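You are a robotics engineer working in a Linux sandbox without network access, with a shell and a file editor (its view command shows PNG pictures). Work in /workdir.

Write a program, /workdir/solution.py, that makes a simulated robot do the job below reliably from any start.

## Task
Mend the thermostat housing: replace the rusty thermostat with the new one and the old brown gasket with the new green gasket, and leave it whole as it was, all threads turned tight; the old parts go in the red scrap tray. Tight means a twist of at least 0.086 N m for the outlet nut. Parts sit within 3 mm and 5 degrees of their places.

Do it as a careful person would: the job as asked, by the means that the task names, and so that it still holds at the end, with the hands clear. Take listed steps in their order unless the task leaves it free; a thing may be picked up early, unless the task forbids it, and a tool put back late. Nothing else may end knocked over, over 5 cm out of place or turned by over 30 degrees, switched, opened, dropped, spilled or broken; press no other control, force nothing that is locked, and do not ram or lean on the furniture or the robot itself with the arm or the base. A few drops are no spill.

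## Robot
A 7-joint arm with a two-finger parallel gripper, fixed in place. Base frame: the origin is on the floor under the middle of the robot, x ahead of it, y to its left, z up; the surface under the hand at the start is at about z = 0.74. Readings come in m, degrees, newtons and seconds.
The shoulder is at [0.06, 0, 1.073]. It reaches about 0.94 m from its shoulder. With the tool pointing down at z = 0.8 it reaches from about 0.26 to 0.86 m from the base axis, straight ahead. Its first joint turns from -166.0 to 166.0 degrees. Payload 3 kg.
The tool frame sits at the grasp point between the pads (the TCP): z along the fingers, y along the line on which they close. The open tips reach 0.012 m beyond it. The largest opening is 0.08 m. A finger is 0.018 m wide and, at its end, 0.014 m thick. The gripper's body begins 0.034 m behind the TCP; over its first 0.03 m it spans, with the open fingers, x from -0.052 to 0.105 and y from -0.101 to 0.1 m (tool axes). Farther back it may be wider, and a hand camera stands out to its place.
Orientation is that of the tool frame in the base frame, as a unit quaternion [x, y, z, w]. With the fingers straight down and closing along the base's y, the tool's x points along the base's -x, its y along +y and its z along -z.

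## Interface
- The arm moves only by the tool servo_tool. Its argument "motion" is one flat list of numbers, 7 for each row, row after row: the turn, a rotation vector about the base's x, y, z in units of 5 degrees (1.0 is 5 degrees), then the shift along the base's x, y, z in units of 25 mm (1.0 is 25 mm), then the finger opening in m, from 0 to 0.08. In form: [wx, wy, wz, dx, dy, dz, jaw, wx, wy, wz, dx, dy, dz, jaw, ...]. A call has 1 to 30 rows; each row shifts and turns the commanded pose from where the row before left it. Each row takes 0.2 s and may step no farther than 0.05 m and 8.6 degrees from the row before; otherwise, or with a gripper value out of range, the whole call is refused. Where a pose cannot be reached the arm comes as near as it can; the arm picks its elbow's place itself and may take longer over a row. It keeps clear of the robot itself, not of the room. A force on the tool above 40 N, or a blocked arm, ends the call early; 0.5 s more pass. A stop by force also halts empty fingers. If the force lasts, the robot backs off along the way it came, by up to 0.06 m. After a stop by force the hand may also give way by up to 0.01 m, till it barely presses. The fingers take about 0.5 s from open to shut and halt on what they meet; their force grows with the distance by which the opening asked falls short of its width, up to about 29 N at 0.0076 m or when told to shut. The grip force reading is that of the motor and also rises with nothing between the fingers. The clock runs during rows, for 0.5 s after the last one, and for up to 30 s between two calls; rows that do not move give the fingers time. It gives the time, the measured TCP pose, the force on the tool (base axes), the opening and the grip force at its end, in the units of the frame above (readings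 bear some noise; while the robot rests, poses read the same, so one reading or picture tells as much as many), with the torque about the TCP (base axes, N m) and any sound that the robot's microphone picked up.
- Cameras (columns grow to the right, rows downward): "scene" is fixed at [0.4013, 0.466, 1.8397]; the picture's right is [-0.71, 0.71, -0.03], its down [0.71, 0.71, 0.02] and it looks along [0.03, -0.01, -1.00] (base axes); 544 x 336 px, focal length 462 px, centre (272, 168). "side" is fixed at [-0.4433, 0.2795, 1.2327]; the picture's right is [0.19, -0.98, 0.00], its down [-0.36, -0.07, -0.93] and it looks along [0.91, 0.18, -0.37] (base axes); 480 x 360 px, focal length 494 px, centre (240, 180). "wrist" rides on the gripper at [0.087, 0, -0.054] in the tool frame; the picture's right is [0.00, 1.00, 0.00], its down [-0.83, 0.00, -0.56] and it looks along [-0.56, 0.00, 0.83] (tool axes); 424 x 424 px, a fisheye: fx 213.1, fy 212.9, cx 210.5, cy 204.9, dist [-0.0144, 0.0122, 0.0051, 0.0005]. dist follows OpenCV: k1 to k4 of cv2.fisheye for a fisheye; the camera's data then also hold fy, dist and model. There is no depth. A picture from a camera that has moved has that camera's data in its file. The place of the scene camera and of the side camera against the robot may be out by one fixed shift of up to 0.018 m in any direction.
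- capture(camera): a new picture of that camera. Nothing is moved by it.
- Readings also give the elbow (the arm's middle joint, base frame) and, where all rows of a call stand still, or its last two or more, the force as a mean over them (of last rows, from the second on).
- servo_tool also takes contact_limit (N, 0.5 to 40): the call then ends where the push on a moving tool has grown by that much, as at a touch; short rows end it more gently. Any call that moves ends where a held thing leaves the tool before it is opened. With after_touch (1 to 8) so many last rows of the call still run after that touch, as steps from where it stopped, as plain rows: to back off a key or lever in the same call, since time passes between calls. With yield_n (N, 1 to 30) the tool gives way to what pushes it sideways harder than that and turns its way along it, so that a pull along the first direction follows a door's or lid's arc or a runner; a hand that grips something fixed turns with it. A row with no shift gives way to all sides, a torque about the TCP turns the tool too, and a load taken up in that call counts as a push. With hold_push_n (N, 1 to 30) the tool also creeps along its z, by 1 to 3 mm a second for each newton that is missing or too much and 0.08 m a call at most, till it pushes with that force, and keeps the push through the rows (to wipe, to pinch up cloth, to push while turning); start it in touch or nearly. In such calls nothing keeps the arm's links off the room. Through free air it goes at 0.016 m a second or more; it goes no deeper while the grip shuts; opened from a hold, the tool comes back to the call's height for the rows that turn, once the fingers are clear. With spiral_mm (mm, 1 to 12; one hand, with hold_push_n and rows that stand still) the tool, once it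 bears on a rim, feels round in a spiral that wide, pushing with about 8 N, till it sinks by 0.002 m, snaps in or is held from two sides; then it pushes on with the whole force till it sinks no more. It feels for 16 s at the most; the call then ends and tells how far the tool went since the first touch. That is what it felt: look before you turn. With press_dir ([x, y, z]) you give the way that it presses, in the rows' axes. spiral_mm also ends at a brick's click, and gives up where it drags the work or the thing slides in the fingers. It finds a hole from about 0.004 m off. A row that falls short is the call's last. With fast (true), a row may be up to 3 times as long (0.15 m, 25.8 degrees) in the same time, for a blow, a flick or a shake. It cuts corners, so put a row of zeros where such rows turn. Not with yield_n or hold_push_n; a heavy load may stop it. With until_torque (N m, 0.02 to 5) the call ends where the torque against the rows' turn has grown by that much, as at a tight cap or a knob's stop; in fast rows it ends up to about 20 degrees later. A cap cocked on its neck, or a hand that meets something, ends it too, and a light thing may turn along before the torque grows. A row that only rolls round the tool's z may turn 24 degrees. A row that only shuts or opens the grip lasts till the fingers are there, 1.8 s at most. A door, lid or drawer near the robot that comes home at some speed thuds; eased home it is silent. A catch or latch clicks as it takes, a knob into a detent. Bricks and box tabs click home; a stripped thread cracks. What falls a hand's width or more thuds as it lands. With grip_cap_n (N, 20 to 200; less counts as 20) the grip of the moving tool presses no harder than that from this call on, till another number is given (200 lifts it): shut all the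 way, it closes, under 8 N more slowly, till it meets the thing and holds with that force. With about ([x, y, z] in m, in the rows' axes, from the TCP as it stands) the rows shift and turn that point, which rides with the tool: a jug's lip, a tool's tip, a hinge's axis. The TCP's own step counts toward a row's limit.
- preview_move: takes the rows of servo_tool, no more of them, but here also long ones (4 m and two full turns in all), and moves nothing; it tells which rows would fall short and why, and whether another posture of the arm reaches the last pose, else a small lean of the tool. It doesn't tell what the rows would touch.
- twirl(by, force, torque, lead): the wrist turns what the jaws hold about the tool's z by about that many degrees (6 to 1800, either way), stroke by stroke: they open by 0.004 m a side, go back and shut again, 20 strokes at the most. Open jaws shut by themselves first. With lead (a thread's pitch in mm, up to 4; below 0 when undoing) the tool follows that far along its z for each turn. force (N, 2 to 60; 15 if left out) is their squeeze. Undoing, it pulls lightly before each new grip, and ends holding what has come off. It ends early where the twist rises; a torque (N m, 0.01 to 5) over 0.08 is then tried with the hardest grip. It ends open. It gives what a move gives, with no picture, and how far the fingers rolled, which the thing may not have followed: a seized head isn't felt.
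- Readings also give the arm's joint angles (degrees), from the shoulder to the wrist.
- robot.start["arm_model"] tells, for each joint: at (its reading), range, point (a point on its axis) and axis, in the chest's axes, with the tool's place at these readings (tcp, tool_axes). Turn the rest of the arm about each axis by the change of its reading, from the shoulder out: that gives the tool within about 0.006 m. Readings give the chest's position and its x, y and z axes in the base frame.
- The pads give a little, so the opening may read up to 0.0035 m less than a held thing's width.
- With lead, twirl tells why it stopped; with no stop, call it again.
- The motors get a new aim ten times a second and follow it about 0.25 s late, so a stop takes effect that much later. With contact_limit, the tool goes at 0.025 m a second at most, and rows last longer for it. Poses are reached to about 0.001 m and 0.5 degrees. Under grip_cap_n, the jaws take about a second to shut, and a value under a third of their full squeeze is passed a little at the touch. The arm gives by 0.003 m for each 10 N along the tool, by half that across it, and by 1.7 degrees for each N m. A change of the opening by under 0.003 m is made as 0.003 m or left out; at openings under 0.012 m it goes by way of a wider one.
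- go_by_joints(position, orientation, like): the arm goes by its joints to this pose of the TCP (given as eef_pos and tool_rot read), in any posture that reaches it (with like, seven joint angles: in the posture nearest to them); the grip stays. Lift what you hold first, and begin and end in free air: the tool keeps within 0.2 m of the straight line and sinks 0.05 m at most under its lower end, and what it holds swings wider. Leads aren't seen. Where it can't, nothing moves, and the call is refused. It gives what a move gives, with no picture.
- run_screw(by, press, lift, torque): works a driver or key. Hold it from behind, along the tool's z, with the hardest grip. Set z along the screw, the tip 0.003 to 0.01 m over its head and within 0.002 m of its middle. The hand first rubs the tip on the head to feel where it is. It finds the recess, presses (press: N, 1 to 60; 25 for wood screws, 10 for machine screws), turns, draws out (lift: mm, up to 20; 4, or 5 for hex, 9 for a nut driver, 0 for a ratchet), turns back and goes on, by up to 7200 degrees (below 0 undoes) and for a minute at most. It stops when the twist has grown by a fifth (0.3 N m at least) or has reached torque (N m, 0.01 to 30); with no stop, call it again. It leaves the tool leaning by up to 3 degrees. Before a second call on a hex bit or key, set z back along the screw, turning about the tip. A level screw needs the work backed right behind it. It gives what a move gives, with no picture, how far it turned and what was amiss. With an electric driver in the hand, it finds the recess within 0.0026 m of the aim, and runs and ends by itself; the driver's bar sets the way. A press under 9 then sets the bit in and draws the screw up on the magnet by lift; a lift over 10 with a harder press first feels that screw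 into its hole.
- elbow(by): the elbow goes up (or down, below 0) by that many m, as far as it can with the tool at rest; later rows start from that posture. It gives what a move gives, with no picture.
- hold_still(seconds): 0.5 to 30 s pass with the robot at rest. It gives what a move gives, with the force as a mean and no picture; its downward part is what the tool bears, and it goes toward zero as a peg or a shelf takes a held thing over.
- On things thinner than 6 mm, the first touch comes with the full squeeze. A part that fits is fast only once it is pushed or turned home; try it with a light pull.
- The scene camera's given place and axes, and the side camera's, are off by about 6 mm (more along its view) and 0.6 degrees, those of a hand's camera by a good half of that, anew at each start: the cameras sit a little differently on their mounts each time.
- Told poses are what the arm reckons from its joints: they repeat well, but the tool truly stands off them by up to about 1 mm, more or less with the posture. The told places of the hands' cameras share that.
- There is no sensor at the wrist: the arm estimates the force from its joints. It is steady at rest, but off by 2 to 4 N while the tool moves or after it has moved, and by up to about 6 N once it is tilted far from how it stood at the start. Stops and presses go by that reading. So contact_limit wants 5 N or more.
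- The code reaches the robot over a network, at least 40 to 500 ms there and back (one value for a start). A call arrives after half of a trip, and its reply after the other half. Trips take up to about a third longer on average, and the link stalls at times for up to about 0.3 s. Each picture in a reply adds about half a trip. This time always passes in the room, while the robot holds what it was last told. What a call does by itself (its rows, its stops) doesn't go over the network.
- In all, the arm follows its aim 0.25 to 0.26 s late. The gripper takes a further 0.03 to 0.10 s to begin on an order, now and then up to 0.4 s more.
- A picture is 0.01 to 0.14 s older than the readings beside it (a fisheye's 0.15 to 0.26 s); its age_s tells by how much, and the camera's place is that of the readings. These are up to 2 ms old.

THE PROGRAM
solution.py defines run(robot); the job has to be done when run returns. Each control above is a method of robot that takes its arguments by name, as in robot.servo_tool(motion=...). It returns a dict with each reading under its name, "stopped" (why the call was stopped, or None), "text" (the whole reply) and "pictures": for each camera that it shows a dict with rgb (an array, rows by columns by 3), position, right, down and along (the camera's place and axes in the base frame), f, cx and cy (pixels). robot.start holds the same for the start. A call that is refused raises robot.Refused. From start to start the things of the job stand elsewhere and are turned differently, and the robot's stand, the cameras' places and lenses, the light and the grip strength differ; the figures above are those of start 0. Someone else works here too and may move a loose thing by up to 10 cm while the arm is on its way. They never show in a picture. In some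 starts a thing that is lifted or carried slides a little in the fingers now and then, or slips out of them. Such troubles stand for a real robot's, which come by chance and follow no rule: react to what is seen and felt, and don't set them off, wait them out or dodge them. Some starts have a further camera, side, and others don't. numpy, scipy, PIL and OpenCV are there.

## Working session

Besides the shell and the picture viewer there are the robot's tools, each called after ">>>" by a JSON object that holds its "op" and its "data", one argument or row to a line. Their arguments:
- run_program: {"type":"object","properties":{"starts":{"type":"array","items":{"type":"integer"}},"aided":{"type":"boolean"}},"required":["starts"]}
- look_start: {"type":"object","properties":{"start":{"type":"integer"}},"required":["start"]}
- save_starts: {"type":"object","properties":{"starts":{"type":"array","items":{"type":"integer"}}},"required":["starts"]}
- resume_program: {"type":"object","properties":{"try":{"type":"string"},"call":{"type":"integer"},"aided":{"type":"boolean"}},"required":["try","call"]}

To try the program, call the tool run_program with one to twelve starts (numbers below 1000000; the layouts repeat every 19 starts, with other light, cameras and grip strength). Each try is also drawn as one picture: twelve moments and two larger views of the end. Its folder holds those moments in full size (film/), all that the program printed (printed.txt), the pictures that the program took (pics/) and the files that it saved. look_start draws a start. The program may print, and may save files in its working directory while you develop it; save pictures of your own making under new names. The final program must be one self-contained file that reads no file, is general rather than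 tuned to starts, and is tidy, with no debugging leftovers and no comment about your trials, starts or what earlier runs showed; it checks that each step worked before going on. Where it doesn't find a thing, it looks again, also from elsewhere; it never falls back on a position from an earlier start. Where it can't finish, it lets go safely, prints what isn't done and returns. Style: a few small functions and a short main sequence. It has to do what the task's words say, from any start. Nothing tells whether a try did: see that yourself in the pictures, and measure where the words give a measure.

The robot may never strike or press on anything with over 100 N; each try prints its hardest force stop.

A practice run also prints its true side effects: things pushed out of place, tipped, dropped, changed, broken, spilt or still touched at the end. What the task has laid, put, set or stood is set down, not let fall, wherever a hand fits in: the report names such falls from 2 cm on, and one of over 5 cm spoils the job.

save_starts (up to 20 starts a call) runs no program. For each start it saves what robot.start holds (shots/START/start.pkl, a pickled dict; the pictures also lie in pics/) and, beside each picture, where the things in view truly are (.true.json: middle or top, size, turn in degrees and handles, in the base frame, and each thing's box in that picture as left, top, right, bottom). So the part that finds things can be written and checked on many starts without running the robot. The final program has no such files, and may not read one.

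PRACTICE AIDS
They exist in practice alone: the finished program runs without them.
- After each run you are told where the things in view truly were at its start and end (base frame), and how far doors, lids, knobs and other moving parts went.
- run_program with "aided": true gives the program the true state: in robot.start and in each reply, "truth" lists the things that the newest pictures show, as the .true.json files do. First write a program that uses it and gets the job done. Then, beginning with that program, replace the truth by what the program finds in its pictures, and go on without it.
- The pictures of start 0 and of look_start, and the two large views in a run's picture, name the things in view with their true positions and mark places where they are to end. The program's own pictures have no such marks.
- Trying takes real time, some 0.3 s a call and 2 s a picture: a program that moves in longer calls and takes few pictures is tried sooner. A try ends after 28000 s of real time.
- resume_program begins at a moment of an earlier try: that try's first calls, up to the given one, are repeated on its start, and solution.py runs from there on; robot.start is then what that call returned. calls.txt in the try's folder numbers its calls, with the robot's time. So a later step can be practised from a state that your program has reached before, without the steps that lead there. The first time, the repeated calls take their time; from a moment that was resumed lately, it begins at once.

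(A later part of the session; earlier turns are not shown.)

```bash
cd /workdir; cat src/f_job.py; cat dev/hook.py dev/drop.py dev/lg.sh dev/res.sh dev/vt.py dev/ed.py dev/build.sh
```

```text
# ---------------------------------------------------------------- picking and placing

class Hold:
    """A way to hold a part, in mm: the point between the fingertips and how high they stay over its foot.

    `turns` are the hand's yaws against the part; without them the part is round there and may lie in any way.
    At a cost, the hand may be off them by one of the `skews`.
    """

    bend, slack = BEND, 0.003

    def __init__(self, point, floor, opening, width, turns=None, skews=(0,)):
        self.point, self.turns, self.skews = MM * np.array(point, float), turns, skews
        self.floor, self.opening, self.width = MM * floor, MM * opening, MM * width

    def hand(self, point, turn, pitch):
        """The hand round that point, with the part's foot at height zero."""
        hand = hand_at(point, turn, pitch) @ frame((0, 0, -0.006))
        return raised(hand, max(self.floor - apply(hand, box((-9, 9), [0], [12]))[:, 2].min(), 0))

    def hands(self, part, pose):
        """The poses in which the hand can hold the part where it is, each with a cost."""
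        foot = frame((0, 0, part.foot(pose)))
        if self.turns and tilt(pose) < (45 if self is TAB else LEANS):
            base, turns = pose, self.turns
        elif self.turns is None and LEANS < tilt(pose) < 180 - LEANS:
            base, turns = foot, bearing(pose[:3, 2]) + np.array([0, 180])
        elif self.turns is None and (tilt(pose) > LEANS or self is RIM):
            base, turns = foot, range(0, 360, 30)
        else:
            return []
        point = apply(inverse(base) @ pose, self.point)
        return [(0.002 * abs(pitch) + 0.015 * abs(skew), base @ self.hand(point, turn + skew, pitch))
                for turn, skew, pitch in itertools.product(turns, self.skews, PITCHES)]


class Pinch(Hold):
    """A rough hold for a part however it lies, with the hand's x along a line in the part, or any way without one."""

    bend, slack = BEND_BACK, 0.007

    def __init__(self, point, floor, opening, width, along=(0, 0, 0)):
        super().__init__(point, floor, opening, width)
        self.along = along

    def hands(self, part, pose):
        line, foot = pose[:3, :3] @ self.along, part.foot(pose)
        ways = [(bearing(line) + turn, skew) for turn in (0, 180) for skew in SKEWS]
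        if np.hypot(*line[:2]) < 0.5:
            ways = [(turn, 0) for turn in range(0, 360, 15)]
        point = apply(pose, self.point) - foot * UP
        return [(0.002 * abs(pitch) + 0.015 * abs(skew) + 40 * abs(off),
                 raised(self.hand(point + off * heading(turn + skew), turn + skew, pitch), foot))
                for (turn, skew), pitch, off in itertools.product(ways, PITCHES, (0, -0.004, 0.004, -0.007, 0.007))]


PITCHES = (0, -15, 15, -23, 23, 30, 38, 45, 50)
SKEWS = (0, -10, 10, -20, 20)
TAB, TAB_SIDES = Hold((-55.6, 0, 10.5), 4.5, 18, 2.4, (90, -90), SKEWS), Pinch((-52, 0, 6), 2, 32, 17.4, (1, 0, 0))
BRIDGE, RIM = Hold((0, 0, 44), 38, 30, 11.5, (0, 180)), Hold((0, 0, 29), 2, 68, 53, None, SKEWS)
FLATS, COLLAR = Hold((0, 0, 9), 4, 24, 12.4, range(0, 360, 60), (0, -15, 15, 30)), Hold((0, 0, 3), 1.6, 26, 16, None, SKEWS)
NECK, LYING_NECK = Hold((0, 0, 51), 40, 55, 34, range(0, 360, 30)), Hold((0, 0, 52), 2, 55, 34)
HOLDS = {OLD_GASKET: [TAB, TAB_SIDES], NEW_GASKET: [TAB], OLD_THERMOSTAT: [RIM, BRIDGE], NEW_THERMOSTAT: [BRIDGE, RIM],
         OUTLET: [NECK, LYING_NECK], **dict.fromkeys(NUTS.values(), [FLATS, COLLAR])}
PINCHES = {**dict.fromkeys((OLD_GASKET, NEW_GASKET), [TAB_SIDES]), OUTLET: [Pinch((0, 0, 52), 2, 55, 34, (0, 0, 1))],
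           **dict.fromkeys((OLD_THERMOSTAT, NEW_THERMOSTAT), [Pinch((0, 0, 28), 2, 70, 47)]),
           **dict.fromkeys(NUTS.values(), [Pinch((0, 0, 5), 1.6, 24, 14)])}


def cheapest(options, price):
    """The option with the least price, as (price, ...), or None. Each starts with a lower bound, and these rise."""
    choice, least = None, np.inf
    for option in options:
        if option[0] >= least - 0.02:
            break
        cost = price(*option)
        if cost < least:
            choice, least = (cost, *option[1:]), cost
    return choice


def awkwardness(bench, hand, hold, part):
    """The cost of a pose of the hand: small where it has room, endless where it has none or is out of reach."""
    strain, room = bench.arm.strain(hand, hold.bend), 1.0
    for height in (0, 0.025, 0.05):
        if strain == np.inf or tilt(hand) < 128 or room < 0.003:
            return np.inf
        room = min(room, bench.room(raised(hand, height), hold.opening, part))
    return np.inf if room < 0.003 else strain + 15 * max(0.015 - room, 0) + 60 * max(0.008 - room, 0)


def plan_put(bench, part, hold, grip, goal):
    """The best of a goal's poses of the hand, as (cost, hand). For any grip, a goal gives them by rising cost."""
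    return cheapest(goal(grip), lambda cost, hand: cost + awkwardness(bench, hand, hold, part))


def plan_pick(bench, part, goal, holds):
    """The best way to take the part so that it can be put at the goal, as (cost, hand, hold, cost of the hold)."""
    pose, options = bench.places[part], []
    for rank, hold in enumerate(holds[part]):
        for cost, hand in hold.hands(part, pose):
            cost += 0.1 * rank + 0.1 * (hold is NECK) * (1 - abs(hand[:3, 1] @ pose[:3, 1]))
            cost += bench.arm.strain(hand, hold.bend) + 0.5 * (hold is TAB_SIDES)
            cost += sum(apart(hand, other) < 0.012 and np.abs(hand - other).max() < 0.2 for other in bench.failed)
            if cost < np.inf:
                options.append((cost + next(iter(goal(inverse(hand) @ pose)), [np.inf])[0], hand, hold, cost))

    def price(_, hand, hold, cost):
        cost += awkwardness(bench, hand, hold, part)
        return cost if cost == np.inf else cost + (plan_put(bench, part, hold, inverse(hand) @ pose, goal) or [np.inf])[0]

    return cheapest(sorted(options, key=lambda option: option[0]), price)


def on_seat(bench, part):
    turns = (0, 180) if part is NEW_THERMOSTAT else (0,)
    return lambda grip: [(0, bench.seat(part) @ frame(yaw=turn) @ inverse(grip)) for turn in turns]


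def on_spots(part, spots, fits=lambda pose: True):
    """The goal of setting a part down on one of the (cost, point) spots: upright, or else leaning across the arm."""
    ways = list(itertools.product(range(0, 360, 30), PITCHES))
    hands = np.array([hand_at((0, 0, 0), yaw, pitch) for yaw, pitch in ways])
    tips = (box((-9, 9), [0], [12]) @ hands[:, 2, :3].T).min(axis=0)
    points = np.reshape([point for _, point in spots], (-1, 3))
    base = np.add.outer([0.001 * abs(pitch) for _, pitch in ways], [cost for cost, _ in spots])

    def goal(grip):
        poses = hands @ grip
        upright = np.abs(poses[:, 2, 2:3]) if part is OLD_GASKET else poses[:, 2, 2:3]
        costs = base + 0.57 * np.arccos(upright.clip(-1, 1)) + 0.3 * np.abs(poses[:, :2, 2] @ unit(points[:, :2]).T)
        for i, j in zip(*np.unravel_index(costs.argsort(axis=None), costs.shape)):
            under = apply(poses[i], part.middle * [1, 1, 0.5])
            shift = points[j] - [*under[:2], min(part.foot(poses[i]), tips[i] - 0.0025)]
            if fits(moved(poses[i], shift)):
                yield costs[i, j], moved(hands[i], shift)
    return goal


def aside(bench, part):
    """The goal of setting a part down where there is room round it; the new thermostat rather in its rest."""
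    near = apply(bench.housing, (-0.15, 3 * SEATS[part][1, 3], 0))
    if part in (NEW_GASKET, NEW_THERMOSTAT):
        near = bench.places[part][:3, 3]
    on_table = on_spots(part, bench.free_spots(part, near, max(0.07 + part.radius, 0.12)))
    if part is not NEW_THERMOSTAT or REST not in bench.places:
        return on_table
    in_rest = on_spots(part, [(0, bench.places[REST][:3, 3] + 0.014 * UP)], lambda pose: tilt(pose) < 22)
    return lambda grip: itertools.chain(in_rest(grip), ((cost + 1, hand) for cost, hand in on_table(grip)))


def into_the_open(bench, part):
    """The goal of shifting a part to a place with room round it, without turning the hand."""
    pose = bench.places[part]
    spots = [(cost, spot) for cost, spot in bench.free_spots(part, pose[:3, 3], 0.07 + part.radius, 150)
             if np.linalg.norm(spot - pose[:3, 3]) > 0.05]

    def goal(grip):
        hand = bench.arm.aim if bench.load else pose @ inverse(grip)
        under = [*apply(hand @ grip, part.middle)[:2], part.foot(hand @ grip)]
        return ((cost, moved(hand, spot - under)) for cost, spot in spots)
    return goal


def lies_in_tray(bench, part, pose, margin=0.0):
    inside = np.abs(apply(inverse(bench.places[TRAY]) @ pose, part.points)[:, :2]) < np.array([0.077, 0.107]) - margin
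    return inside.all() and part.foot(pose) < bench.table + 0.015


def in_tray(bench, part):
    """The goal of setting an old part down in its own half of the tray, clear of the walls and of the other one."""
    tray, others = bench.places[TRAY], bench.bodies(part, TRAY)
    spots = []
    for x, y in itertools.product(np.linspace(-0.036, 0.036, 5), np.linspace(-0.066, 0.066, 7)):
        spot = apply(tray, (x, y, 0.004))
        crowding = max(0.015 - distance(placed(part, frame(spot)), others), 0)
        spots.append((20 * crowding + 2 * abs(y - (0.044 if part is OLD_GASKET else -0.055)) + 0.3 * abs(x), spot))
    return on_spots(part, spots, lambda pose: lies_in_tray(bench, part, pose, 0.012))


def in_hand(bench, spread=(0.5, 0.5, 6, 1, 2, 1)):
    """See how the part sits in the fingers; it may have sunk, swung or spun between them. Returns the view."""
    part, hold, grip = bench.load
    view = bench.look()
    pose, screens = view.hand @ grip, bench.bodies(part)
    match, seen = track(part.shape, pose, [view], spread, screens, (12, 7, 4, 2, 2) if spread[2] > 2 else (4, 2, 2), view.hand)
    if match < 0.5:
        starts = [raised(view.hand @ frame(pitch=swing) @ frame(yaw=spin) @ grip, -sunk * MM)
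                  for sunk, swing, spin in itertools.product((0, 6, 12), range(-36, 37, 12), (0, -15, 15))]
        better, other = best(track(part.shape, start, [view], (3, 0.5, 4, 1, 6, 8), screens, (10, 5, 3, 2), view.hand)
                             for start in starts)
        match, seen = best([(match, seen), (better - 0.1, other)])
    if match > 0.3:
        bench.load = part, hold, inverse(view.hand) @ seen
    return view


def grasp(bench, part, hold, pose):
    """Shut the fingers on a part that is at this pose."""
    arm = bench.arm
    arm.move(jaw=0.0)
    if abs(arm.gap - hold.width) > 0.0008 + 0.2 * hold.width:
        arm.release(hold.opening)
        raise Mishap(f'the fingers missed the {part.name}')
    arm.held_width, bench.load = arm.gap, (part, hold, inverse(arm.pose) @ pose)


def reach_down(bench, hand, hold, part):
    """Bring the open fingers down round a part, feeling for anything in their way."""
    arm = bench.arm
    arm.move(jaw=hold.opening)
    over = apply(bench.places[part], part.points)[:, 2].max() + 0.02 - hand[2, 3]
    bench.travel(raised(hand, over))
    arm.settle()
    if arm.touch(hand, 0.003) and apart(arm.pose, hand) > hold.slack:
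        raise Mishap(f'the fingers met something on their way to the {part.name}')
    arm.settle()


def pick(bench, part, hand, hold):
    pose = bench.places[part]
    on_studs = part is OUTLET and apart(pose, bench.seat(OUTLET)) < 0.008
    bench.failed.append(hand)
    reach_down(bench, hand, hold, part)
    grasp(bench, part, hold, pose)
    bench.failed.pop()
    in_hand(bench, (1, 1, 0.3, 0.5, 0.5, 2))
    for gasket in (OLD_GASKET, NEW_GASKET):
        if on_studs and bench.seated(gasket):
            return shed(bench, gasket)
    bench.arm.move(raised(hand, 0.028), step=0.005)


def shed(bench, gasket):
    """Hold the outlet just off its seat, still on the studs, till the gasket no longer clings to it."""
    arm, seat, low = bench.arm, bench.seat(gasket), raised(bench.arm.aim, 0.012)
    for _ in range(4):
        arm.touch(low, 0.003)
        arm.wait(20)
        arm.wait(20)
        arm.move(raised(low, 0.03), step=0.005)
        view = bench.look()
        screens = bench.bodies(gasket, OUTLET) + placed(OUTLET, view.hand @ bench.load[2])
        down, up = [track(gasket.shape, raised(seat, z), [view], [1] * 6, screens, (4, 2, 2))[0] for z in (0, 0.042)]
        if down > up:
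            return


def hover(bench, goal):
    """Carry the part over its goal, planning anew if it has shifted in the fingers. Returns the pose it is to get."""
    for _ in range(4):
        part, hold, grip = bench.load
        plan = plan_put(bench, part, hold, grip, goal)
        if plan is None:
            raise Mishap(f'there is no room to set the {part.name} down')
        over = next((z for z in np.arange(0.02, 0.15, 0.004) if bench.passes(raised(plan[1], z))), 0.06)
        bench.travel(raised(plan[1], over))
        view = in_hand(bench)
        if np.abs(bench.load[2] - grip).max() < 0.06 and apart(bench.load[2], grip) < 0.008:
            break
    target = plan[1] @ grip
    if part is NEW_GASKET:
        screens = placed(part, view.hand @ bench.load[2])
        match, housing = track(HOUSING.shape, bench.housing, [view], (1, 1, 0, 0, 0, 0.3), screens, (3, 2, 2))
        target = housing @ inverse(bench.housing) @ target if match > 0.6 else target
    return target


def lower(bench, goal):
    """Carry the part to its goal and lower it till it touches. Returns how high over the goal it then is."""
    arm, part, target = bench.arm, bench.load[0], hover(bench, goal)
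    hand, others = target @ inverse(bench.load[2]), bench.bodies(part)
    free = next(z for z in np.arange(0.006, 0.5, 0.002) if distance(placed(part, raised(target, z)), others) > 0.005)
    if not arm.touch(raised(hand, free), 0.004):
        arm.settle()
        arm.touch(raised(hand, -0.003))
    if arm.pose[2, 3] - hand[2, 3] > 0.0025:
        in_hand(bench)
    return (arm.pose @ bench.load[2] - target)[2, 3]


def let_go(bench):
    part, hold, grip = bench.load
    bench.places[part], bench.load = bench.arm.pose @ grip, None
    bench.arm.release(hold.opening)
    bench.arm.move(raised(bench.arm.aim, 0.035), step=0.012)


def put(bench, goal, within):
    """Set the held part down at the goal; where it stops too high, lift it and try again."""
    for _ in range(5):
        if lower(bench, goal) < within:
            return let_go(bench)
        bench.arm.move(raised(bench.arm.aim, 0.012), step=0.004)
    raise Mishap(f'the {bench.load[0].name} does not go down into its place')


def take(bench, part, goal):
    """Pick the part up so that it can go to the goal. Where no grip allows that, give it a better place and return False."""
    for way, holds in ((None, HOLDS), (aside, HOLDS), (into_the_open, PINCHES)):
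        goal = way(bench, part) if way else goal
        plan = plan_pick(bench, part, goal, holds)
        if plan is not None:
            pick(bench, part, *plan[1:3])
            if way:
                put(bench, goal, 0.012)
< truncated lines 309-537 >
...mostat in the tray', scrap, OLD_THERMOSTAT)]


def withdraw(bench):
    """Set down what the hand still holds, if need be right where it is, and lift the hand clear."""
    arm = bench.arm
    carry_on = contextlib.suppress(Mishap, Stuck, arm.robot.Refused)
    with carry_on:
        if arm.held_width:
            recover(bench)
    with carry_on:
        if arm.held_width:
            arm.touch(raised(arm.aim, bench.table - arm.aim[2, 3]), 0.004)
    with carry_on:
        back_off(bench, 0.25)


def run(robot):
    bench, steps = Bench(robot), list(STEPS)
    try:
        while steps:
            persist(bench, *steps[0][1:])
            steps.pop(0)
        print('The thermostat and the gasket are replaced, both nuts are tight and the old parts lie in the tray.')
    except (Stuck, Mishap, robot.Refused) as trouble:
        print(f'Stopped: {trouble}. Not done:', '; '.join(step[0] for step in steps))
    withdraw(bench)


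# ======== development hooks (not part of the final program)
import pickle as _pk, time as _t, traceback as _tb
_LOG = open('log.txt', 'w'); _S = dict(n=0, calls=0, depth=0, clock=0, truth=None, bench=None)
def _log(*a): print('%4d %6.1f' % (_S['calls'], _S['clock']), ' ' * _S['depth'], *a, file=_LOG, flush=True)
def _f(x):
    if isinstance(x, np.ndarray) and x.shape == (4, 4):
        t = tilt(x)
        return '<%.1f %.1f %.1f y%.1f t%.1f>' % (*(x[:3, 3] * 1000), bearing(x[:3, 0]), t)
    if isinstance(x, Thing): return x.name.replace(' ', '_')
    if isinstance(x, View): return 'v%d' % getattr(x, 'n', -1)
    if isinstance(x, (float, np.floating)): return '%.4g' % x
    if isinstance(x, (list, tuple)): return '[' + ' '.join(_f(y) for y in x[:4]) + (' ..%d' % len(x) if len(x) > 4 else '') + ']'
    if isinstance(x, np.ndarray): return _f(list(x.ravel()))
    if isinstance(x, (str, int, bool, type(None), np.bool_)): return str(x)
    return ''
def _trace(owner, name, enter=True):
    fn = getattr(owner, name) if owner else globals()[name]
    def wrapped(*a, **k):
        args = ' '.join(_f(x) for x in a)
        if enter: _log('>', name, args)
        _S['depth'] += 1; t = _t.process_time()
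        try: r = fn(*a, **k)
        except Exception as e:
            _S['depth'] -= 1; _log('!', name, type(e).__name__, e); raise
        _S['depth'] -= 1
        if r is not None or not enter: _log('=', name, '' if enter else args, '->', _f(r), '(%.1fs)' % (_t.process_time() - t))
        return r
    if owner: setattr(owner, name, wrapped)
    else: globals()[name] = wrapped
_look = Bench.look
def _look2(self, hand=None):
    v = _look(self, hand); v.n = _S['n']; _S['n'] += 1; _S['bench'] = self
    _pk.dump(dict(pictures={'wrist': _S['pic']}, reading={k: x for k, x in self.arm.read.items() if k != 'pictures'}, truth=_S['truth'] or [], mount=self.mount, table=self.table, call=_S['calls'], jaw=self.arm.jaw, width=self.arm.held_width,
                  places={t.name: p for t, p in self.places.items()}, load=self.load and (self.load[0].name, self.load[2])), open('v%d.pkl' % v.n, 'wb'))
    _log('look', 'v%d' % v.n, _f(self.arm.pose), 'gap', self.arm.gap)
    return v
Bench.look = _look2
class _Robot:
    def __init__(s, r): s.r = r; s.start = r.start; s.Refused = r.Refused
    def __getattr__(s, name):
        def call(**k):
            r = getattr(s.r, name)(**k); _S['calls'] += 1; _S['clock'] = r.get('clock', _S['clock']); _S['truth'] = r.get('truth')
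            if name == 'capture': _S['pic'] = list(r['pictures'].values())[0]
            odd = [l for l in r['text'].split('\n') if any(w in l for w in ('sound', 'short', 'reach', 'hear', 'limit'))]
            if r['stopped'] or odd: _log('  stop:', (r['stopped'] or '')[:70], r.get('eef_pos'), 'F', r.get('wrist_force'), 'gap', r.get('finger_gap'), *[l[:150] for l in odd if l not in (r['stopped'] or '')])
            elif 'wrist_force' in r and np.abs(r['wrist_force']).max() > 14: _log('  force:', r['eef_pos'], r['wrist_force'])
            return r
        return call
for _n in ('sightings',): _trace(Bench, _n, False)
for _n in ('search', 'inspect'): _trace(Bench, _n)
for _n in ('find_housing', 'calibrate', 'survey', 'pick', 'put', 'lower', 'unscrew', 'start_thread', 'run_down', 'shed', 'recover', 'take_off_nut', 'take_off_outlet', 'scrap', 'withdraw', 'fit', 'fit_nut'):
    if _n in globals(): _trace(None, _n)
for _n in ('plan_pick', 'comes_off', 'strokes_up'):
    if _n in globals(): _trace(None, _n, False)
_ih = in_hand
_tr = track
def track(*a, **k):
    r = _tr(*a, **k); _S.setdefault('m', []).append(r[0]); return r
def in_hand(bench, *spread):
    g = bench.load[2]; _S['m'] = []; v = _ih(bench, *spread); d = bench.load[2] @ inverse(g)
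    _log('in_hand match %.2f' % _S['m'][0], 'wide %.2f' % max(_S['m'][1:]) if len(_S['m']) > 1 else '', 'shift', (1000 * (bench.load[2] - g)[:3, 3]).round(1), 'turn', Rot.from_matrix(d[:3, :3]).as_rotvec(degrees=True).round(1))
    return v
_st = stroke
def stroke(bench, side, way, strokes, *more):
    a = bench.arm; e = (1000 * (a.pose - a.aim)[:3, 3]).round(1); r = _st(bench, side, way, strokes, *more)
    _log('.stroke', strokes, r, 'e0', e, 'e1', (1000 * (a.pose - a.aim)[:3, 3]).round(1), 'gap', a.gap, 'F', a.read['wrist_force'], 'J7', a.read['joint angles'][6])
    return r
STEPS = [(s[0], globals()[s[1].__name__], *s[2:]) for s in STEPS]
_run = run
def run(robot):
    try: _run(_Robot(robot))
    except Exception: _log(_tb.format_exc()); print('CRASH', _tb.format_exc()[-300:])
    b = _S['bench']
    if b: _pk.dump(dict(bare=b.bare, corner=b.corner, mount=b.mount, places={t.name: p for t, p in b.places.items()}), open('bench.pkl', 'wb'))
    _log('end')


# ======== development only: let parts fall in mid-carry to exercise the recovery
_D = dict(rng=None, done=set(), now=False, p=0.5)
_travel0, _run0 = Bench.travel, Arm.run
def _travel1(self, goal):
    if _D['rng'] is None: _D['rng'] = np.random.default_rng(int(self.arm.robot.start['pictures']['wrist']['rgb'].sum()))
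    key = self.load and (self.load[0], OLD_THERMOSTAT in self.places and self.seated(OLD_THERMOSTAT) or NEW_THERMOSTAT in self.places and not self.seated(NEW_THERMOSTAT))
    if key and key not in _D['done']:
        _D['done'].add(key); _D['now'] = _D['rng'].random() < _D['p']
    try: _travel0(self, goal)
    finally: _D['now'] = False
def _run1(self, rows, **o):
    if not _D['now']: return _run0(self, rows, **o)
    k = int(_D['rng'].uniform(0.05, 0.95) * len(rows)); w = self.held_width
    rows = [list(r) for r in rows[:k + 2]] + [[0] * 7] * 2
    rows = rows[:k] + [r[:6] + [min(w + 0.014, 0.08)] for r in rows[k:]] + [[0] * 7] * 4
    self.held_width = 0.0; _run0(self, rows); self.aim = self.pose; _log('DROP', k, _f(self.pose))
    raise Mishap('dropped on purpose')
Bench.travel, Arm.run = _travel1, _run1
#!/bin/bash
# compact log: lg.sh RUN [from call] [lines] [width]
awk -v a=${2:-0} '$1>=a' /workdir/runs/$1/log.txt | grep -v -E "\.stroke|look v|> (inspect|lower|put)|comes_off -> False" | sed -e 's/   */ /g' -e 's/stopped in row/row/' -e 's/the force on the tool changed by as much as was/touch/' | cut -c1-${4:-190} | head -${3:-80}
#!/bin/bash
# usage: res.sh RUN CALL FIRST_STEP LAST_STEP [extra.py]  -> solution.py that goes on from that call with the bench as it was known
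cd /workdir
python - "$@" > tmp/res_main.py <<'P'
import sys,pickle,glob,base64,zlib,numpy as np
run,call,a,b=sys.argv[1],int(sys.argv[2]),int(sys.argv[3]),int(sys.argv[4])
vs=[pickle.load(open(f,'rb')) for f in glob.glob(f'runs/{run}/v*.pkl')]
v=max((v for v in vs if v['call']<=call),key=lambda v:v['call']); d=pickle.load(open(f'runs/{run}/bench.pkl','rb'))
st=dict(bare=np.packbits(d['bare']).tobytes(),n=len(d['bare']),corner=d['corner'].tolist(),mount=v['mount'].tolist(),table=float(v['table']),places={k:p.tolist() for k,p in v['places'].items()},jaw=float(v['jaw']))
print(f'''

def restore(bench):
    import pickle, base64, zlib
    st = pickle.loads(zlib.decompress(base64.b64decode({base64.b64encode(zlib.compress(pickle.dumps(st)))!r})))
    things = {{t.name: t for t in [HOUSING, OUTLET, OLD_GASKET, NEW_GASKET, OLD_THERMOSTAT, NEW_THERMOSTAT, *NUTS.values(), TRAY, REST, LEAFLET]}}
    n = st['n']; bench.bare = np.unpackbits(np.frombuffer(st['bare'], np.uint8))[:n * n].reshape(n, n) > 0
    bench.corner, bench.mount, bench.table = np.array(st['corner']), np.array(st['mount']), st['table']
    bench.places = {{things[k]: np.array(p) for k, p in st['places'].items()}}; bench.arm.jaw = st['jaw']
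    return True
STEPS = [('restore', restore)] + STEPS[{a}:{b}]
_init = Arm.__init__
def _init2(self, robot):
    if 'arm_model' not in robot.start: robot.start['arm_model'] = dict(point=[[0.06, 0, 0]] * 2)
    _init(self, robot)
Arm.__init__ = _init2
''')
P
cat $5 /dev/null >> tmp/res_main.py; dev/build.sh tmp/res_main.py
import pickle, glob, os, sys
for f in ('a_geom','b_vision','c_shapes','d_arm','e_bench','f_job'):
    if os.path.exists(f'/workdir/src/{f}.py'): exec(open(f'/workdir/src/{f}.py').read())
np.set_printoptions(precision=2, suppress=True, linewidth=170)
def load(f, mount=None):
    c=pickle.load(open(f,'rb')); v=View(list(c['pictures'].values())[0], c.get('mount',np.zeros(6)) if mount is None else mount); v.c=c; v.rgb=list(c['pictures'].values())[0]['rgb']
    if 'reading' in c:
        v.tool=np.eye(4); v.tool[:3,:3]=Rot.from_quat(c['reading']['tool_rot']).as_matrix(); v.tool[:3,3]=c['reading']['eef_pos']; v.gap=c['reading']['finger_gap']; v.hand=v.tool; v.fingers=[(b,v.tool@frame(yaw=y)@frame((0,v.gap/2,0))) for y in (0,180) for b in FINGER_SHADOW] if v.dist is not None else []; v.open&=~v.covered(v.fingers)
    v.truth=c.get('truth',[]); v.name=f
    return v
def truth(v,name): return [t for t in v.truth if t['name']==name]
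def true_housing(v):
    t=truth(v,'thermostat rest')[0]; ang=t['yaw']+90; u=heading(ang); w=heading(ang+90)
    c=np.array(t['centre'])+0.04*u+0.19*w
    return frame(round(c@u,2)*u+round(c@w,2)*w+0.74*UP, ang)
def draw(v, items, scale=3, crop=None, edges=0):
    im=cv2.resize(v.rgb.astype(np.uint8)[...,::-1],None,fx=scale,fy=scale,interpolation=cv2.INTER_CUBIC)
    allp=[]
    for it in items:
        shape,pose=it[:2]
        p,px,n,sh,_=edge_points(v,shape,inverse(v.pose)@pose,[*v.fingers,*(it[2] if len(it)>2 else ())])
        allp.append(px)
        for q in px: cv2.circle(im,tuple((((q+0.5)*scale-0.5)*16).astype(int)),16,(0,0,255),-1,cv2.LINE_AA,4)
        if edges:
            o,s=find_edges(v,px,n,sh,edges)
            for q,ss in zip(px+o[:,None]*n,s):
                if ss>0.15: cv2.circle(im,tuple((((q+0.5)*scale-0.5)*16).astype(int)),12,(0,255,0),-1,cv2.LINE_AA,4)
    if crop is not None:
        if np.isscalar(crop):
            a=np.vstack(allp); c=(a.min(0)+a.max(0))/2 if len(a) else np.array([212,212]); c=np.clip(c,crop/2,np.array(v.rgb.shape[1::-1])-crop/2); crop=[int(c[0]-crop/2),int(c[1]-crop/2)]+[int(c[0]-crop/2)+crop,int(c[1]-crop/2)+crop]
        im=im[int(crop[1]*scale):int(crop[3]*scale),int(crop[0]*scale):int(crop[2]*scale)]
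    return np.ascontiguousarray(im)
def tile(ims,cols,out='/workdir/tmp/m.png'):
    h=max(i.shape[0] for i in ims); w=max(i.shape[1] for i in ims)
    ims=[cv2.copyMakeBorder(i,0,h-i.shape[0],0,w-i.shape[1],0) for i in ims]
    while len(ims)%cols: ims.append(ims[0]*0)
    cv2.imwrite(out,np.vstack([np.hstack(ims[i:i+cols]) for i in range(0,len(ims),cols)]))
def ortho(v,pose,half,res,grid=10):
    xs=np.arange(-half[0],half[0],res); ys=np.arange(-half[1],half[1],res)
    X,Y=np.meshgrid(xs,ys[::-1]); px=v.project(apply(pose,MM*np.c_[X.ravel(),Y.ravel(),0*X.ravel()])).reshape(*X.shape,2).astype(np.float32)
    im=cv2.remap(v.rgb.astype(np.uint8)[...,::-1].copy(),px[...,0],px[...,1],cv2.INTER_CUBIC)
    if grid:
        for x in np.arange(-(half[0]//grid)*grid,half[0],grid):
            for y in np.arange(-(half[1]//grid)*grid,half[1],grid):
                cv2.circle(im,(int(round((x+half[0])/res)),int(round((half[1]-y)/res))-1),2 if x==0 or y==0 else 1,(0,0,255),-1)
    return im
from scipy.spatial import cKDTree
def shape_ba(items, P, sig, reaches=(8,5,3,2,2), verbose=True):
    """items: list of (view, fn(P)->(shape, to_camera, screens), keys it depends on). P dict of floats; sig dict of prior sigmas for free keys."""
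    keys=list(sig); P0=dict(P); idx={k:i for i,k in enumerate(keys)}
    for reach in reaches:
        A=np.diag([1/sig[k]**2 for k in keys]); b=np.array([(P[k]-P0[k])/sig[k]**2 for k in keys]); tot=[]; Js=[]
        for v,fn,ks in items:
            shape,T,scr=fn(P)
            p,px,n,sh,_=edge_points(v,shape,T,scr)
            if len(px)<3: continue
            o,s=find_edges(v,px,n,sh,reach); found=px+o[:,None]*n
            J=np.zeros((len(px),len(keys)))
            for k in ks:
                if k not in idx: continue
                h=min(0.02*sig[k],0.05); Q=dict(P); Q[k]+=h
                s2,T2,scr2=fn(Q); _,px2,n2,_,_=edge_points(v,s2,T2,scr2)
                if len(px2)==len(px): d=((px2-px)*n).sum(1)
                else:
                    dd,j=cKDTree(px2).query(px); d=((px2[j]-px)*unit(n+n2[j])).sum(1)*(dd<1.5)
                J[:,idx[k]]=np.where(np.abs(d)<0.5,d,0)/h
            Js.append(J); tot.append(np.c_[-o,s])
        J=np.vstack(Js); r,tr=np.vstack(tot).T; step=np.zeros(len(keys))
        for w in np.geomspace(reach,reach/4,5):
            wt=tr/(1+((r+J@step)/w)**2)**2
            step=-np.linalg.solve(J.T@(J*wt[:,None])+A,J.T@(wt*r)+b)
        for k in keys: P[k]+=step[idx[k]]
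        e=r+J@step
        if verbose: print('reach',reach,'n',len(r),'good',((np.abs(e)<1)&(tr>0.2)).mean().round(2),'mad',np.median(np.abs(e[tr>0.2])).round(3))
    return P
THINGS={t.name:t for t in [HOUSING,OUTLET,OLD_GASKET,NEW_GASKET,OLD_THERMOSTAT,NEW_THERMOSTAT,*NUTS.values(),TRAY,REST,LEAFLET]}
class FakeRobot:
    def __init__(s,reading=None):
        s.start=pickle.load(open('/workdir/shots/0/start.pkl','rb'))
        if reading: s.start.update(reading)
def bench_of(v):
    b=Bench(FakeRobot(v.c['reading'])); b.mount=v.c['mount']; b.table=v.c['table']; b.places={THINGS[k]:p for k,p in v.c['places'].items()}
    f=os.path.dirname(v.name)+'/bench.pkl'
    if os.path.exists(f):
        d=pickle.load(open(f,'rb')); b.bare,b.corner=d['bare'],d['corner']
    return b
def P(x): return '<%.1f %.1f %.1f y%.1f t%.1f>' % (*(x[:3, 3] * 1000), bearing(x[:3, 0]), tilt(x))
def sub(f,a,b,n=1):
    f='/workdir/'+f
    s=open(f).read(); assert s.count(a)>=1,(f,a); open(f,'w').write(s.replace(a,b) if n==0 else s.replace(a,b,n))
def between(f,a,b,new):
    f='/workdir/'+f
    s=open(f).read(); i=s.index(a); j=s.index(b,i+1) if b else len(s); open(f,'w').write(s[:i]+new+s[j:])
A,B,C,D,E,F=['src/'+x for x in ('a_geom.py','b_vision.py','c_shapes.py','d_arm.py','e_bench.py','f_job.py')]
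#!/bin/bash
# usage: build.sh [main file]   (with hooks)
cd /workdir; cat src/[a-z]_*.py $1 dev/hook.py > solution.py; python -m py_compile solution.py && wc -l solution.py
```

```bash
cd /workdir; sed -n 305,540p src/f_job.py
```

```text
        if plan is not None:
            pick(bench, part, *plan[1:3])
            if way:
                put(bench, goal, 0.012)
            return way is None
    raise Stuck(f'the {part.name} lies where the hand cannot take it')


def back_off(bench, height):
    """Let go and lift the hand to that height over the table."""
    arm = bench.arm
    arm.release(min(max(arm.jaw, arm.gap + 0.01), 0.08))
    arm.move(raised(arm.aim, max(bench.table + height - arm.aim[2, 3], 0.02)), step=0.02)


def recover(bench):
    """After a mishap: stand a part that is still held aside, or back off and search for one that was lost."""
    arm = bench.arm
    if arm.held_width:
        return put(bench, aside(bench, bench.load[0]), 0.012)
    lost, _, grip = bench.load or (None, None, np.eye(4))
    last, bench.load = arm.pose @ grip, None
    bench.places.pop(lost, None)
    with contextlib.suppress(Mishap):
        back_off(bench, 0.2)
    arm.unwind(bench.table + 0.3)
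    if lost:
        arm.move(jaw=0.08)
        bench.places[lost] = bench.squared(lost, bench.search(lost, last[:3, 3]), last)


def persist(bench, step, *arguments):
    """Repeat a step until it reports that its work is done, recovering from any mishap."""
    trouble = None
    for _ in range(12):
        try:
            if trouble:
                recover(bench)
            trouble = None
            if step(bench, *arguments):
                return
        except Mishap as mishap:
            trouble = mishap
    raise Stuck(trouble or 'it failed again and again')


# ---------------------------------------------------------------- the nuts

THREAD = 1.25 * MM / 6  # a nut's travel in one stroke of 60 degrees
STROKES = 37  # about so many strokes lie between the start of the thread and the seat


def nut_hand(bench, side, turn, strokes):
    """The hand round a nut that is so many strokes above its seat. It leans outward, clear of the outlet's neck."""
    return raised(bench.seat(NUTS[side]), strokes * THREAD) @ FLATS.hand(FLATS.point, 90 + turn, 15 * side)


def stroke(bench, side, way, strokes, stops=(1,)):
    """Shut the fingers on the nut and turn it by 60 degrees, up (way 1) or down (way -1) its thread.

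    Returns the gaps between the fingers at those shares of the stroke.
    """
    arm = bench.arm
    rows, gaps = arm.correction() + arm.rows(jaw=0.0), []
    for share in stops:
        rows += arm.rows(nut_hand(bench, side, way * (60 * share - 30), strokes + way * share), turn=20)
        arm.run(rows, fast=True)
        rows, gaps = [], gaps + [arm.gap]
        if arm.gap < FLATS.width / 2:
            raise Mishap('the nut is not on its stud')
    return gaps


def regrip(bench, side, way, strokes):
    arm = bench.arm
    arm.run(arm.rows(jaw=FLATS.opening) + arm.rows(nut_hand(bench, side, -30 * way, strokes), turn=20), fast=True)


def comes_off(bench):
    """Pull lightly on the nut. If it is still on its thread, ease off again."""
    arm = bench.arm
    start, height = arm.aim, arm.pose[2, 3]
    arm.move(raised(start, 0.005))
    if arm.pose[2, 3] - height > 0.0028:
        return True
    arm.move(start)
    return False


def unscrew(bench, side, strokes):
    """Turn a nut off its stud and keep hold of it."""
    nut = NUTS[side]
    reach_down(bench, nut_hand(bench, side, -30, strokes), FLATS, nut)
    for count in range(strokes, STROKES + 15):
        stroke(bench, side, 1, min(count, STROKES - 1))
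        height = min(count + 1, STROKES)
        bench.places[nut] = raised(bench.seat(nut), height * THREAD)
        if count >= STROKES - 6 and comes_off(bench):
            grip = inverse(nut_hand(bench, side, 30, 0)) @ bench.seat(nut) @ frame(yaw=120)
            bench.arm.held_width, bench.load = FLATS.width, (nut, FLATS, grip)
            return bench.arm.move(raised(bench.arm.aim, 0.015), step=0.005)
        regrip(bench, side, 1, min(height, STROKES - 1))
    raise Mishap('the nut does not come off')


def on_stud(bench, side):
    """The goal of holding a nut on the tip of its stud, with the hand ready to turn it down."""
    ready = nut_hand(bench, side, 30, STROKES)

    def goal(grip):
        tip = raised(bench.seat(NUTS[side]), STROKES * THREAD)
        hands = [tip @ frame(yaw=turn) @ inverse(grip) for turn in range(0, 360, 60)]
        return [(0, hand) for hand in hands if np.abs(hand - ready)[:3, :3].max() < 0.15]
    return goal


def start_thread(bench, side):
    """Press the held nut on the stud's tip and turn it till a pull no longer lifts it."""
    arm = bench.arm
    for _ in range(6):
        if lower(bench, on_stud(bench, side)) < 0.0025:
            axis = frame(apply(arm.aim @ bench.load[2], (0, 0, 0)))
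            start = raised(arm.pose, -0.0015)
            arm.run([row for turn in range(0, 61, 6) for row in arm.rows(axis @ frame(yaw=-turn) @ inverse(axis) @ start)])
            arm.move(raised(arm.aim, 0.0015))
            if not comes_off(bench):
                bench.places[NUTS[side]], bench.load, arm.held_width = arm.pose @ bench.load[2], None, 0.0
                return
        arm.move(raised(arm.aim, 0.012), step=0.004)
    raise Mishap('the nut does not take its thread')


def run_down(bench, side, strokes):
    """Turn a nut down till, in two strokes running, it stands fast and its corners wedge the fingers apart."""
    flats, wedged = FLATS.width, 0
    for count in range(strokes, -15, -1):
        regrip(bench, side, -1, max(count, 1))
        gaps = stroke(bench, side, -1, max(count, 1), (0.5, 1))
        bench.places[NUTS[side]] = raised(bench.seat(NUTS[side]), max(count - 1, 0) * THREAD)
        flats = min(flats, *gaps)
        wedged = wedged + 1 if max(gaps) > flats + 0.0008 else 0
        if wedged == 2:
            bench.arm.release(FLATS.opening)
            return bench.arm.move(raised(bench.arm.aim, 0.03), step=0.012)
    raise Mishap('the nut does not come tight')


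def strokes_up(bench, side):
    """How many strokes above its seat the nut is seen on its stud; None if it is elsewhere."""
    at = apply(inverse(bench.seat(NUTS[side])), bench.find(NUTS[side])[:3, 3])
    if np.linalg.norm(at[:2]) > 0.004 or at[2] > 0.012 or tilt(bench.places[NUTS[side]]) > LEANS:
        return None
    return 0 if at[2] < 0.0015 else min(int(at[2] / THREAD), STROKES - 1)


# ---------------------------------------------------------------- the steps
# Each looks first, returns True if its work is done, and otherwise has a go at it.

def take_off_nut(bench, side):
    strokes = strokes_up(bench, side)
    if strokes is None:
        return off_housing(bench, NUTS[side])
    unscrew(bench, side, strokes)
    put(bench, aside(bench, NUTS[side]), 0.012)


def off_housing(bench, part):
    pose = bench.places[part]
    if part.foot(pose) < bench.table + 0.05:
        return True
    goal = aside(bench, part)
    if take(bench, part, goal):
        put(bench, goal, 0.012)


def take_off_outlet(bench):
    bench.find(OUTLET)
    return off_housing(bench, OUTLET)


def scrap(bench, part):
    bench.find(TRAY)
    if lies_in_tray(bench, part, bench.find(part), -0.013):
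        return True
    goal = in_tray(bench, part)
    if take(bench, part, goal):
        put(bench, goal, 0.012)


def take_out(bench, part):
    """Scrap an old part. If that fails once it is out of the housing, the work goes on and it gets another try at the end."""
    try:
        return scrap(bench, part)
    except Stuck:
        if part in bench.places and part.foot(bench.places[part]) > bench.table + 0.03:
            raise
        return True


def fit(bench, part):
    bench.find(part)
    if bench.seated(part):
        return True
    if take(bench, part, on_seat(bench, part)):
        put(bench, on_seat(bench, part), 0.003)


def fit_nut(bench, side):
    strokes = strokes_up(bench, side)
    if strokes is not None:
        reach_down(bench, nut_hand(bench, side, 30, strokes), FLATS, NUTS[side])
    elif take(bench, NUTS[side], on_stud(bench, side)):
        start_thread(bench, side)
        strokes = STROKES - 1
    else:
        return False
    run_down(bench, side, strokes)
    strokes = strokes_up(bench, side)
    if strokes is not None and strokes >= 12:
        unscrew(bench, side, strokes)
        put(bench, aside(bench, NUTS[side]), 0.012)
    return strokes is not None and strokes < 12


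STEPS = [('look the bench over', survey),
         ('take off the left nut', take_off_nut, 1), ('take off the right nut', take_off_nut, -1),
         ('take off the water outlet', take_off_outlet),
         ('take out the old gasket', take_out, OLD_GASKET), ('take out the rusty thermostat', take_out, OLD_THERMOSTAT),
         ('fit the new thermostat', fit, NEW_THERMOSTAT), ('fit the new gasket', fit, NEW_GASKET),
         ('fit the water outlet', fit, OUTLET),
         ('fit and tighten the left nut', fit_nut, 1), ('fit and tighten the right nut', fit_nut, -1),
         ('leave the old gasket in the tray', scrap, OLD_GASKET),
         ('leave the rusty thermostat in the tray', scrap, OLD_THERMOSTAT)]


def withdraw(bench):
```

```bash
cd /workdir; for s in 28 32; do echo == $s; grep -n -E "DROP|! |> search|stop:.*(reach|40|force)" runs/024_start$s/log.txt | cut -c1-200 | head -40; done
```

```text
== 28
78: 137  283.0       stop: stopped in row 6: the force on the tool changed by as much as was aske [0.2611, 0.4188, 0.7584] F [-0.3, 0.7, -1.5] gap 0.0122
142: 250  507.9     DROP 1 <549.4 392.2 925.7 y-16.1 t165.0>
143: 250  507.9    ! lower Mishap dropped on purpose
144: 250  507.9   ! put Mishap dropped on purpose
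145: 250  507.9  ! take_off_nut Mishap dropped on purpose
147: 253  512.2   > search  right_nut [0.5479 0.3927 0.9078]
181: 305  648.5       stop: stopped in row 6: the force on the tool changed by as much as was aske [0.4046, 0.3041, 0.7977] F [1.2, -0.8, -1.9] gap 0.0339
239: 394  823.1     DROP 5 <449.4 512.0 912.1 y-64.0 t179.7>
240: 394  823.1    ! lower Mishap dropped on purpose
241: 394  823.1   ! put Mishap dropped on purpose
242: 394  823.1  ! scrap Mishap dropped on purpose
244: 397  827.1   > search  rusty_thermostat [0.451 0.5114 0.8619]
344: 568 1148.0       stop: stopped in row 21: the force on the tool changed by as much as was ask [0.5181, 0.4475, 0.8691] F [-1.4, -2.3, 0.1] gap 0.0339
368: 608 1218.5       stop: stopped in row 8: the force on the tool changed by as much as was aske [0.4777, 0.483, 0.8485] F [-0.7, -0.9, 0.3] gap 0.0122
427: 752 1478.0   ! pick Mishap the fingers missed the right nut
428: 752 1478.0  ! fit_nut Mishap the fingers missed the right nut
445: 774 1518.5     DROP 2 <673.6 340.4 812.6 y-135.1 t164.8>
446: 774 1518.5    ! lower Mishap dropped on purpose
447: 774 1518.5   ! put Mishap dropped on purpose
448: 774 1518.5  ! fit_nut Mishap dropped on purpose
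450: 777 1523.8   > search  right_nut [0.6732 0.345 0.8052]
494: 841 1636.6    ! lower Mishap the part slipped out of the fingers
495: 841 1636.6   ! put Mishap the part slipped out of the fingers
496: 841 1636.6  ! fit_nut Mishap the part slipped out of the fingers
498: 844 1642.1   > search  right_nut [0.4724 0.2075 0.7748]
517: 865 1686.4      stop:  [0.4434, 0.2869, 0.8232] F [1.1, -1.2, -1.4] gap 0.0243 out of reach, approached as far as the arm can: row 27 (row 27: joint 1, 7 at its end (1 is at the shoulder); short 
518: 865 1686.4   ! pick Mishap the arm fell short of its goal
519: 865 1686.4  ! fit_nut Mishap the arm fell short of its goal
536: 894 1737.0       stop: stopped in row 9: the force on the tool changed by as much as was aske [0.5553, 0.408, 0.8491] F [-1.4, -1.6, -0.4] gap 0.0122
586:1020 1966.7      stop:  [0.5078, 0.4549, 0.9204] F [-0.3, 1.3, -0.1] gap 0.08 out of reach, approached as far as the arm can: row 6 (row 6: joint 1 at its end (1 is at the shoulder); short by 0.01
587:1020 1966.7   ! inspect Mishap the arm fell short of its goal
588:1020 1966.7  ! scrap Mishap the arm fell short of its goal
592:1024 1972.0      stop:  [0.5069, 0.4555, 0.9387] F [0.6, 0.8, -2.4] gap 0.08 out of reach, approached as far as the arm can: row 2 (row 2: joint 1 at its end (1 is at the shoulder); short by 0.025
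593:1024 1972.0   ! inspect Mishap the arm fell short of its goal
594:1024 1972.0  ! scrap Mishap the arm fell short of its goal
598:1028 1977.2      stop:  [0.5062, 0.4557, 0.9569] F [1.0, 0.1, -0.4] gap 0.08 out of reach, approached as far as the arm can: row 2 (row 2: joint 1 at its end (1 is at the shoulder); short by 0.025
599:1028 1977.2   ! inspect Mishap the arm fell short of its goal
600:1028 1977.2  ! scrap Mishap the arm fell short of its goal
604:1032 1982.7      stop:  [0.5052, 0.4565, 0.9758] F [-0.2, -1.4, -1.6] gap 0.08 out of reach, approached as far as the arm can: row 2 (row 2: joint 1 at its end (1 is at the shoulder); short by 0.0
605:1032 1982.7   ! inspect Mishap the arm fell short of its goal
== 32
78: 139  256.7       stop: stopped in row 6: the force on the tool changed by as much as was aske [0.1888, 0.4894, 0.7588] F [0.5, 3.0, 1.5] gap 0.0124
142: 252  443.7     DROP 11 <389.2 318.5 806.6 y-29.4 t165.0>
143: 252  443.7    ! lower Mishap dropped on purpose
144: 252  443.7   ! put Mishap dropped on purpose
145: 252  443.7  ! take_off_nut Mishap dropped on purpose
147: 255  448.0   > search  right_nut [0.3879 0.3193 0.7887]
181: 310  568.1       stop: stopped in row 7: the force on the tool changed by as much as was aske [0.3048, 0.4319, 0.7964] F [0.4, 1.0, 1.7] gap 0.0341
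241: 404  717.3       stop: stopped in row 7: the force on the tool changed by as much as was aske [0.2863, 0.6752, 0.795] F [-0.2, 0.1, 2.5] gap 0.0115
269: 451  784.6       stop: stopped in row 27: the force on the tool changed by as much as was ask [0.4451, 0.5175, 0.8321] F [-1.1, -0.3, 1.9] gap 0.0118
289: 480  826.9   ! pick Mishap the part slipped out of the fingers
290: 480  826.9  ! fit Mishap the part slipped out of the fingers
292: 483  831.4   > search  new_gasket [0.6637 0.3111 0.7682]
314: 518  883.7     DROP 7 <591.5 346.9 814.9 y-170.4 t179.6>
315: 518  883.7    ! lower Mishap dropped on purpose
316: 518  883.7   ! put Mishap dropped on purpose
317: 518  883.7  ! fit Mishap dropped on purpose
319: 521  888.0   > search  new_gasket [0.5823 0.4012 0.7984]
343: 564  954.4       stop: stopped in row 9: the force on the tool changed by as much as was aske [0.4053, 0.4764, 0.8256] F [0.9, -0.5, 3.7] gap 0.0025
370: 610 1033.4       stop: stopped in row 21: the force on the tool changed by as much as was ask [0.4449, 0.5168, 0.8702] F [2.6, 0.6, 1.8] gap 0.0341
392: 640 1079.0     DROP 14 <405.0 554.7 925.9 y-14.9 t165.1>
393: 640 1079.0    ! lower Mishap dropped on purpose
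394: 640 1079.0   ! start_thread Mishap dropped on purpose
395: 640 1079.0  ! fit_nut Mishap dropped on purpose
397: 643 1082.3   > search  left_nut [0.407 0.5538 0.9078]
422: 680 1142.7      stop: stopped in row 1: the force on the tool passed its limit at 40 N (the  [0.3318, 0.3204, 0.7661] F [1.0, 1.1, 3.0] gap 0.013
423: 680 1142.7   ! pick Mishap stopped in row 1: the force on the tool passed its limit at 40 N (the readings are from after the stop); the commanded pose is now the measured one
424: 680 1142.7  ! fit_nut Mishap stopped in row 1: the force on the tool passed its limit at 40 N (the readings are from after the stop); the commanded pose is now the measured one
462: 741 1224.0    ! lower Mishap the part slipped out of the fingers
463: 741 1224.0   ! start_thread Mishap the part slipped out of the fingers
464: 741 1224.0  ! fit_nut Mishap the part slipped out of the fingers
466: 744 1228.3   > search  left_nut [0.301 0.4924 0.7961]
491: 783 1287.6       stop: stopped in row 9: the force on the tool changed by as much as was aske [0.4051, 0.5541, 0.8493] F [0.4, 0.7, 3.0] gap 0.0124
553: 927 1499.4     DROP 1 <353.4 312.0 783.9 y-165.9 t160.7>
554: 927 1499.4    ! lower Mishap dropped on purpose
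555: 927 1499.4   ! put Mishap dropped on purpose
556: 927 1499.4  ! fit_nut Mishap dropped on purpose
558: 930 1503.9   > search  right_nut [0.3544 0.3119 0.7763]
584: 971 1561.0       stop: stopped in row 7: the force on the tool changed by as much as was aske [0.4478, 0.2576, 0.7557] F [0.0, 1.2, 3.5] gap 0.0152
600: 989 1587.6   ! pick Mishap the part slipped out of the fingers
601: 989 1587.6  ! fit_nut Mishap the part slipped out of the fingers
```

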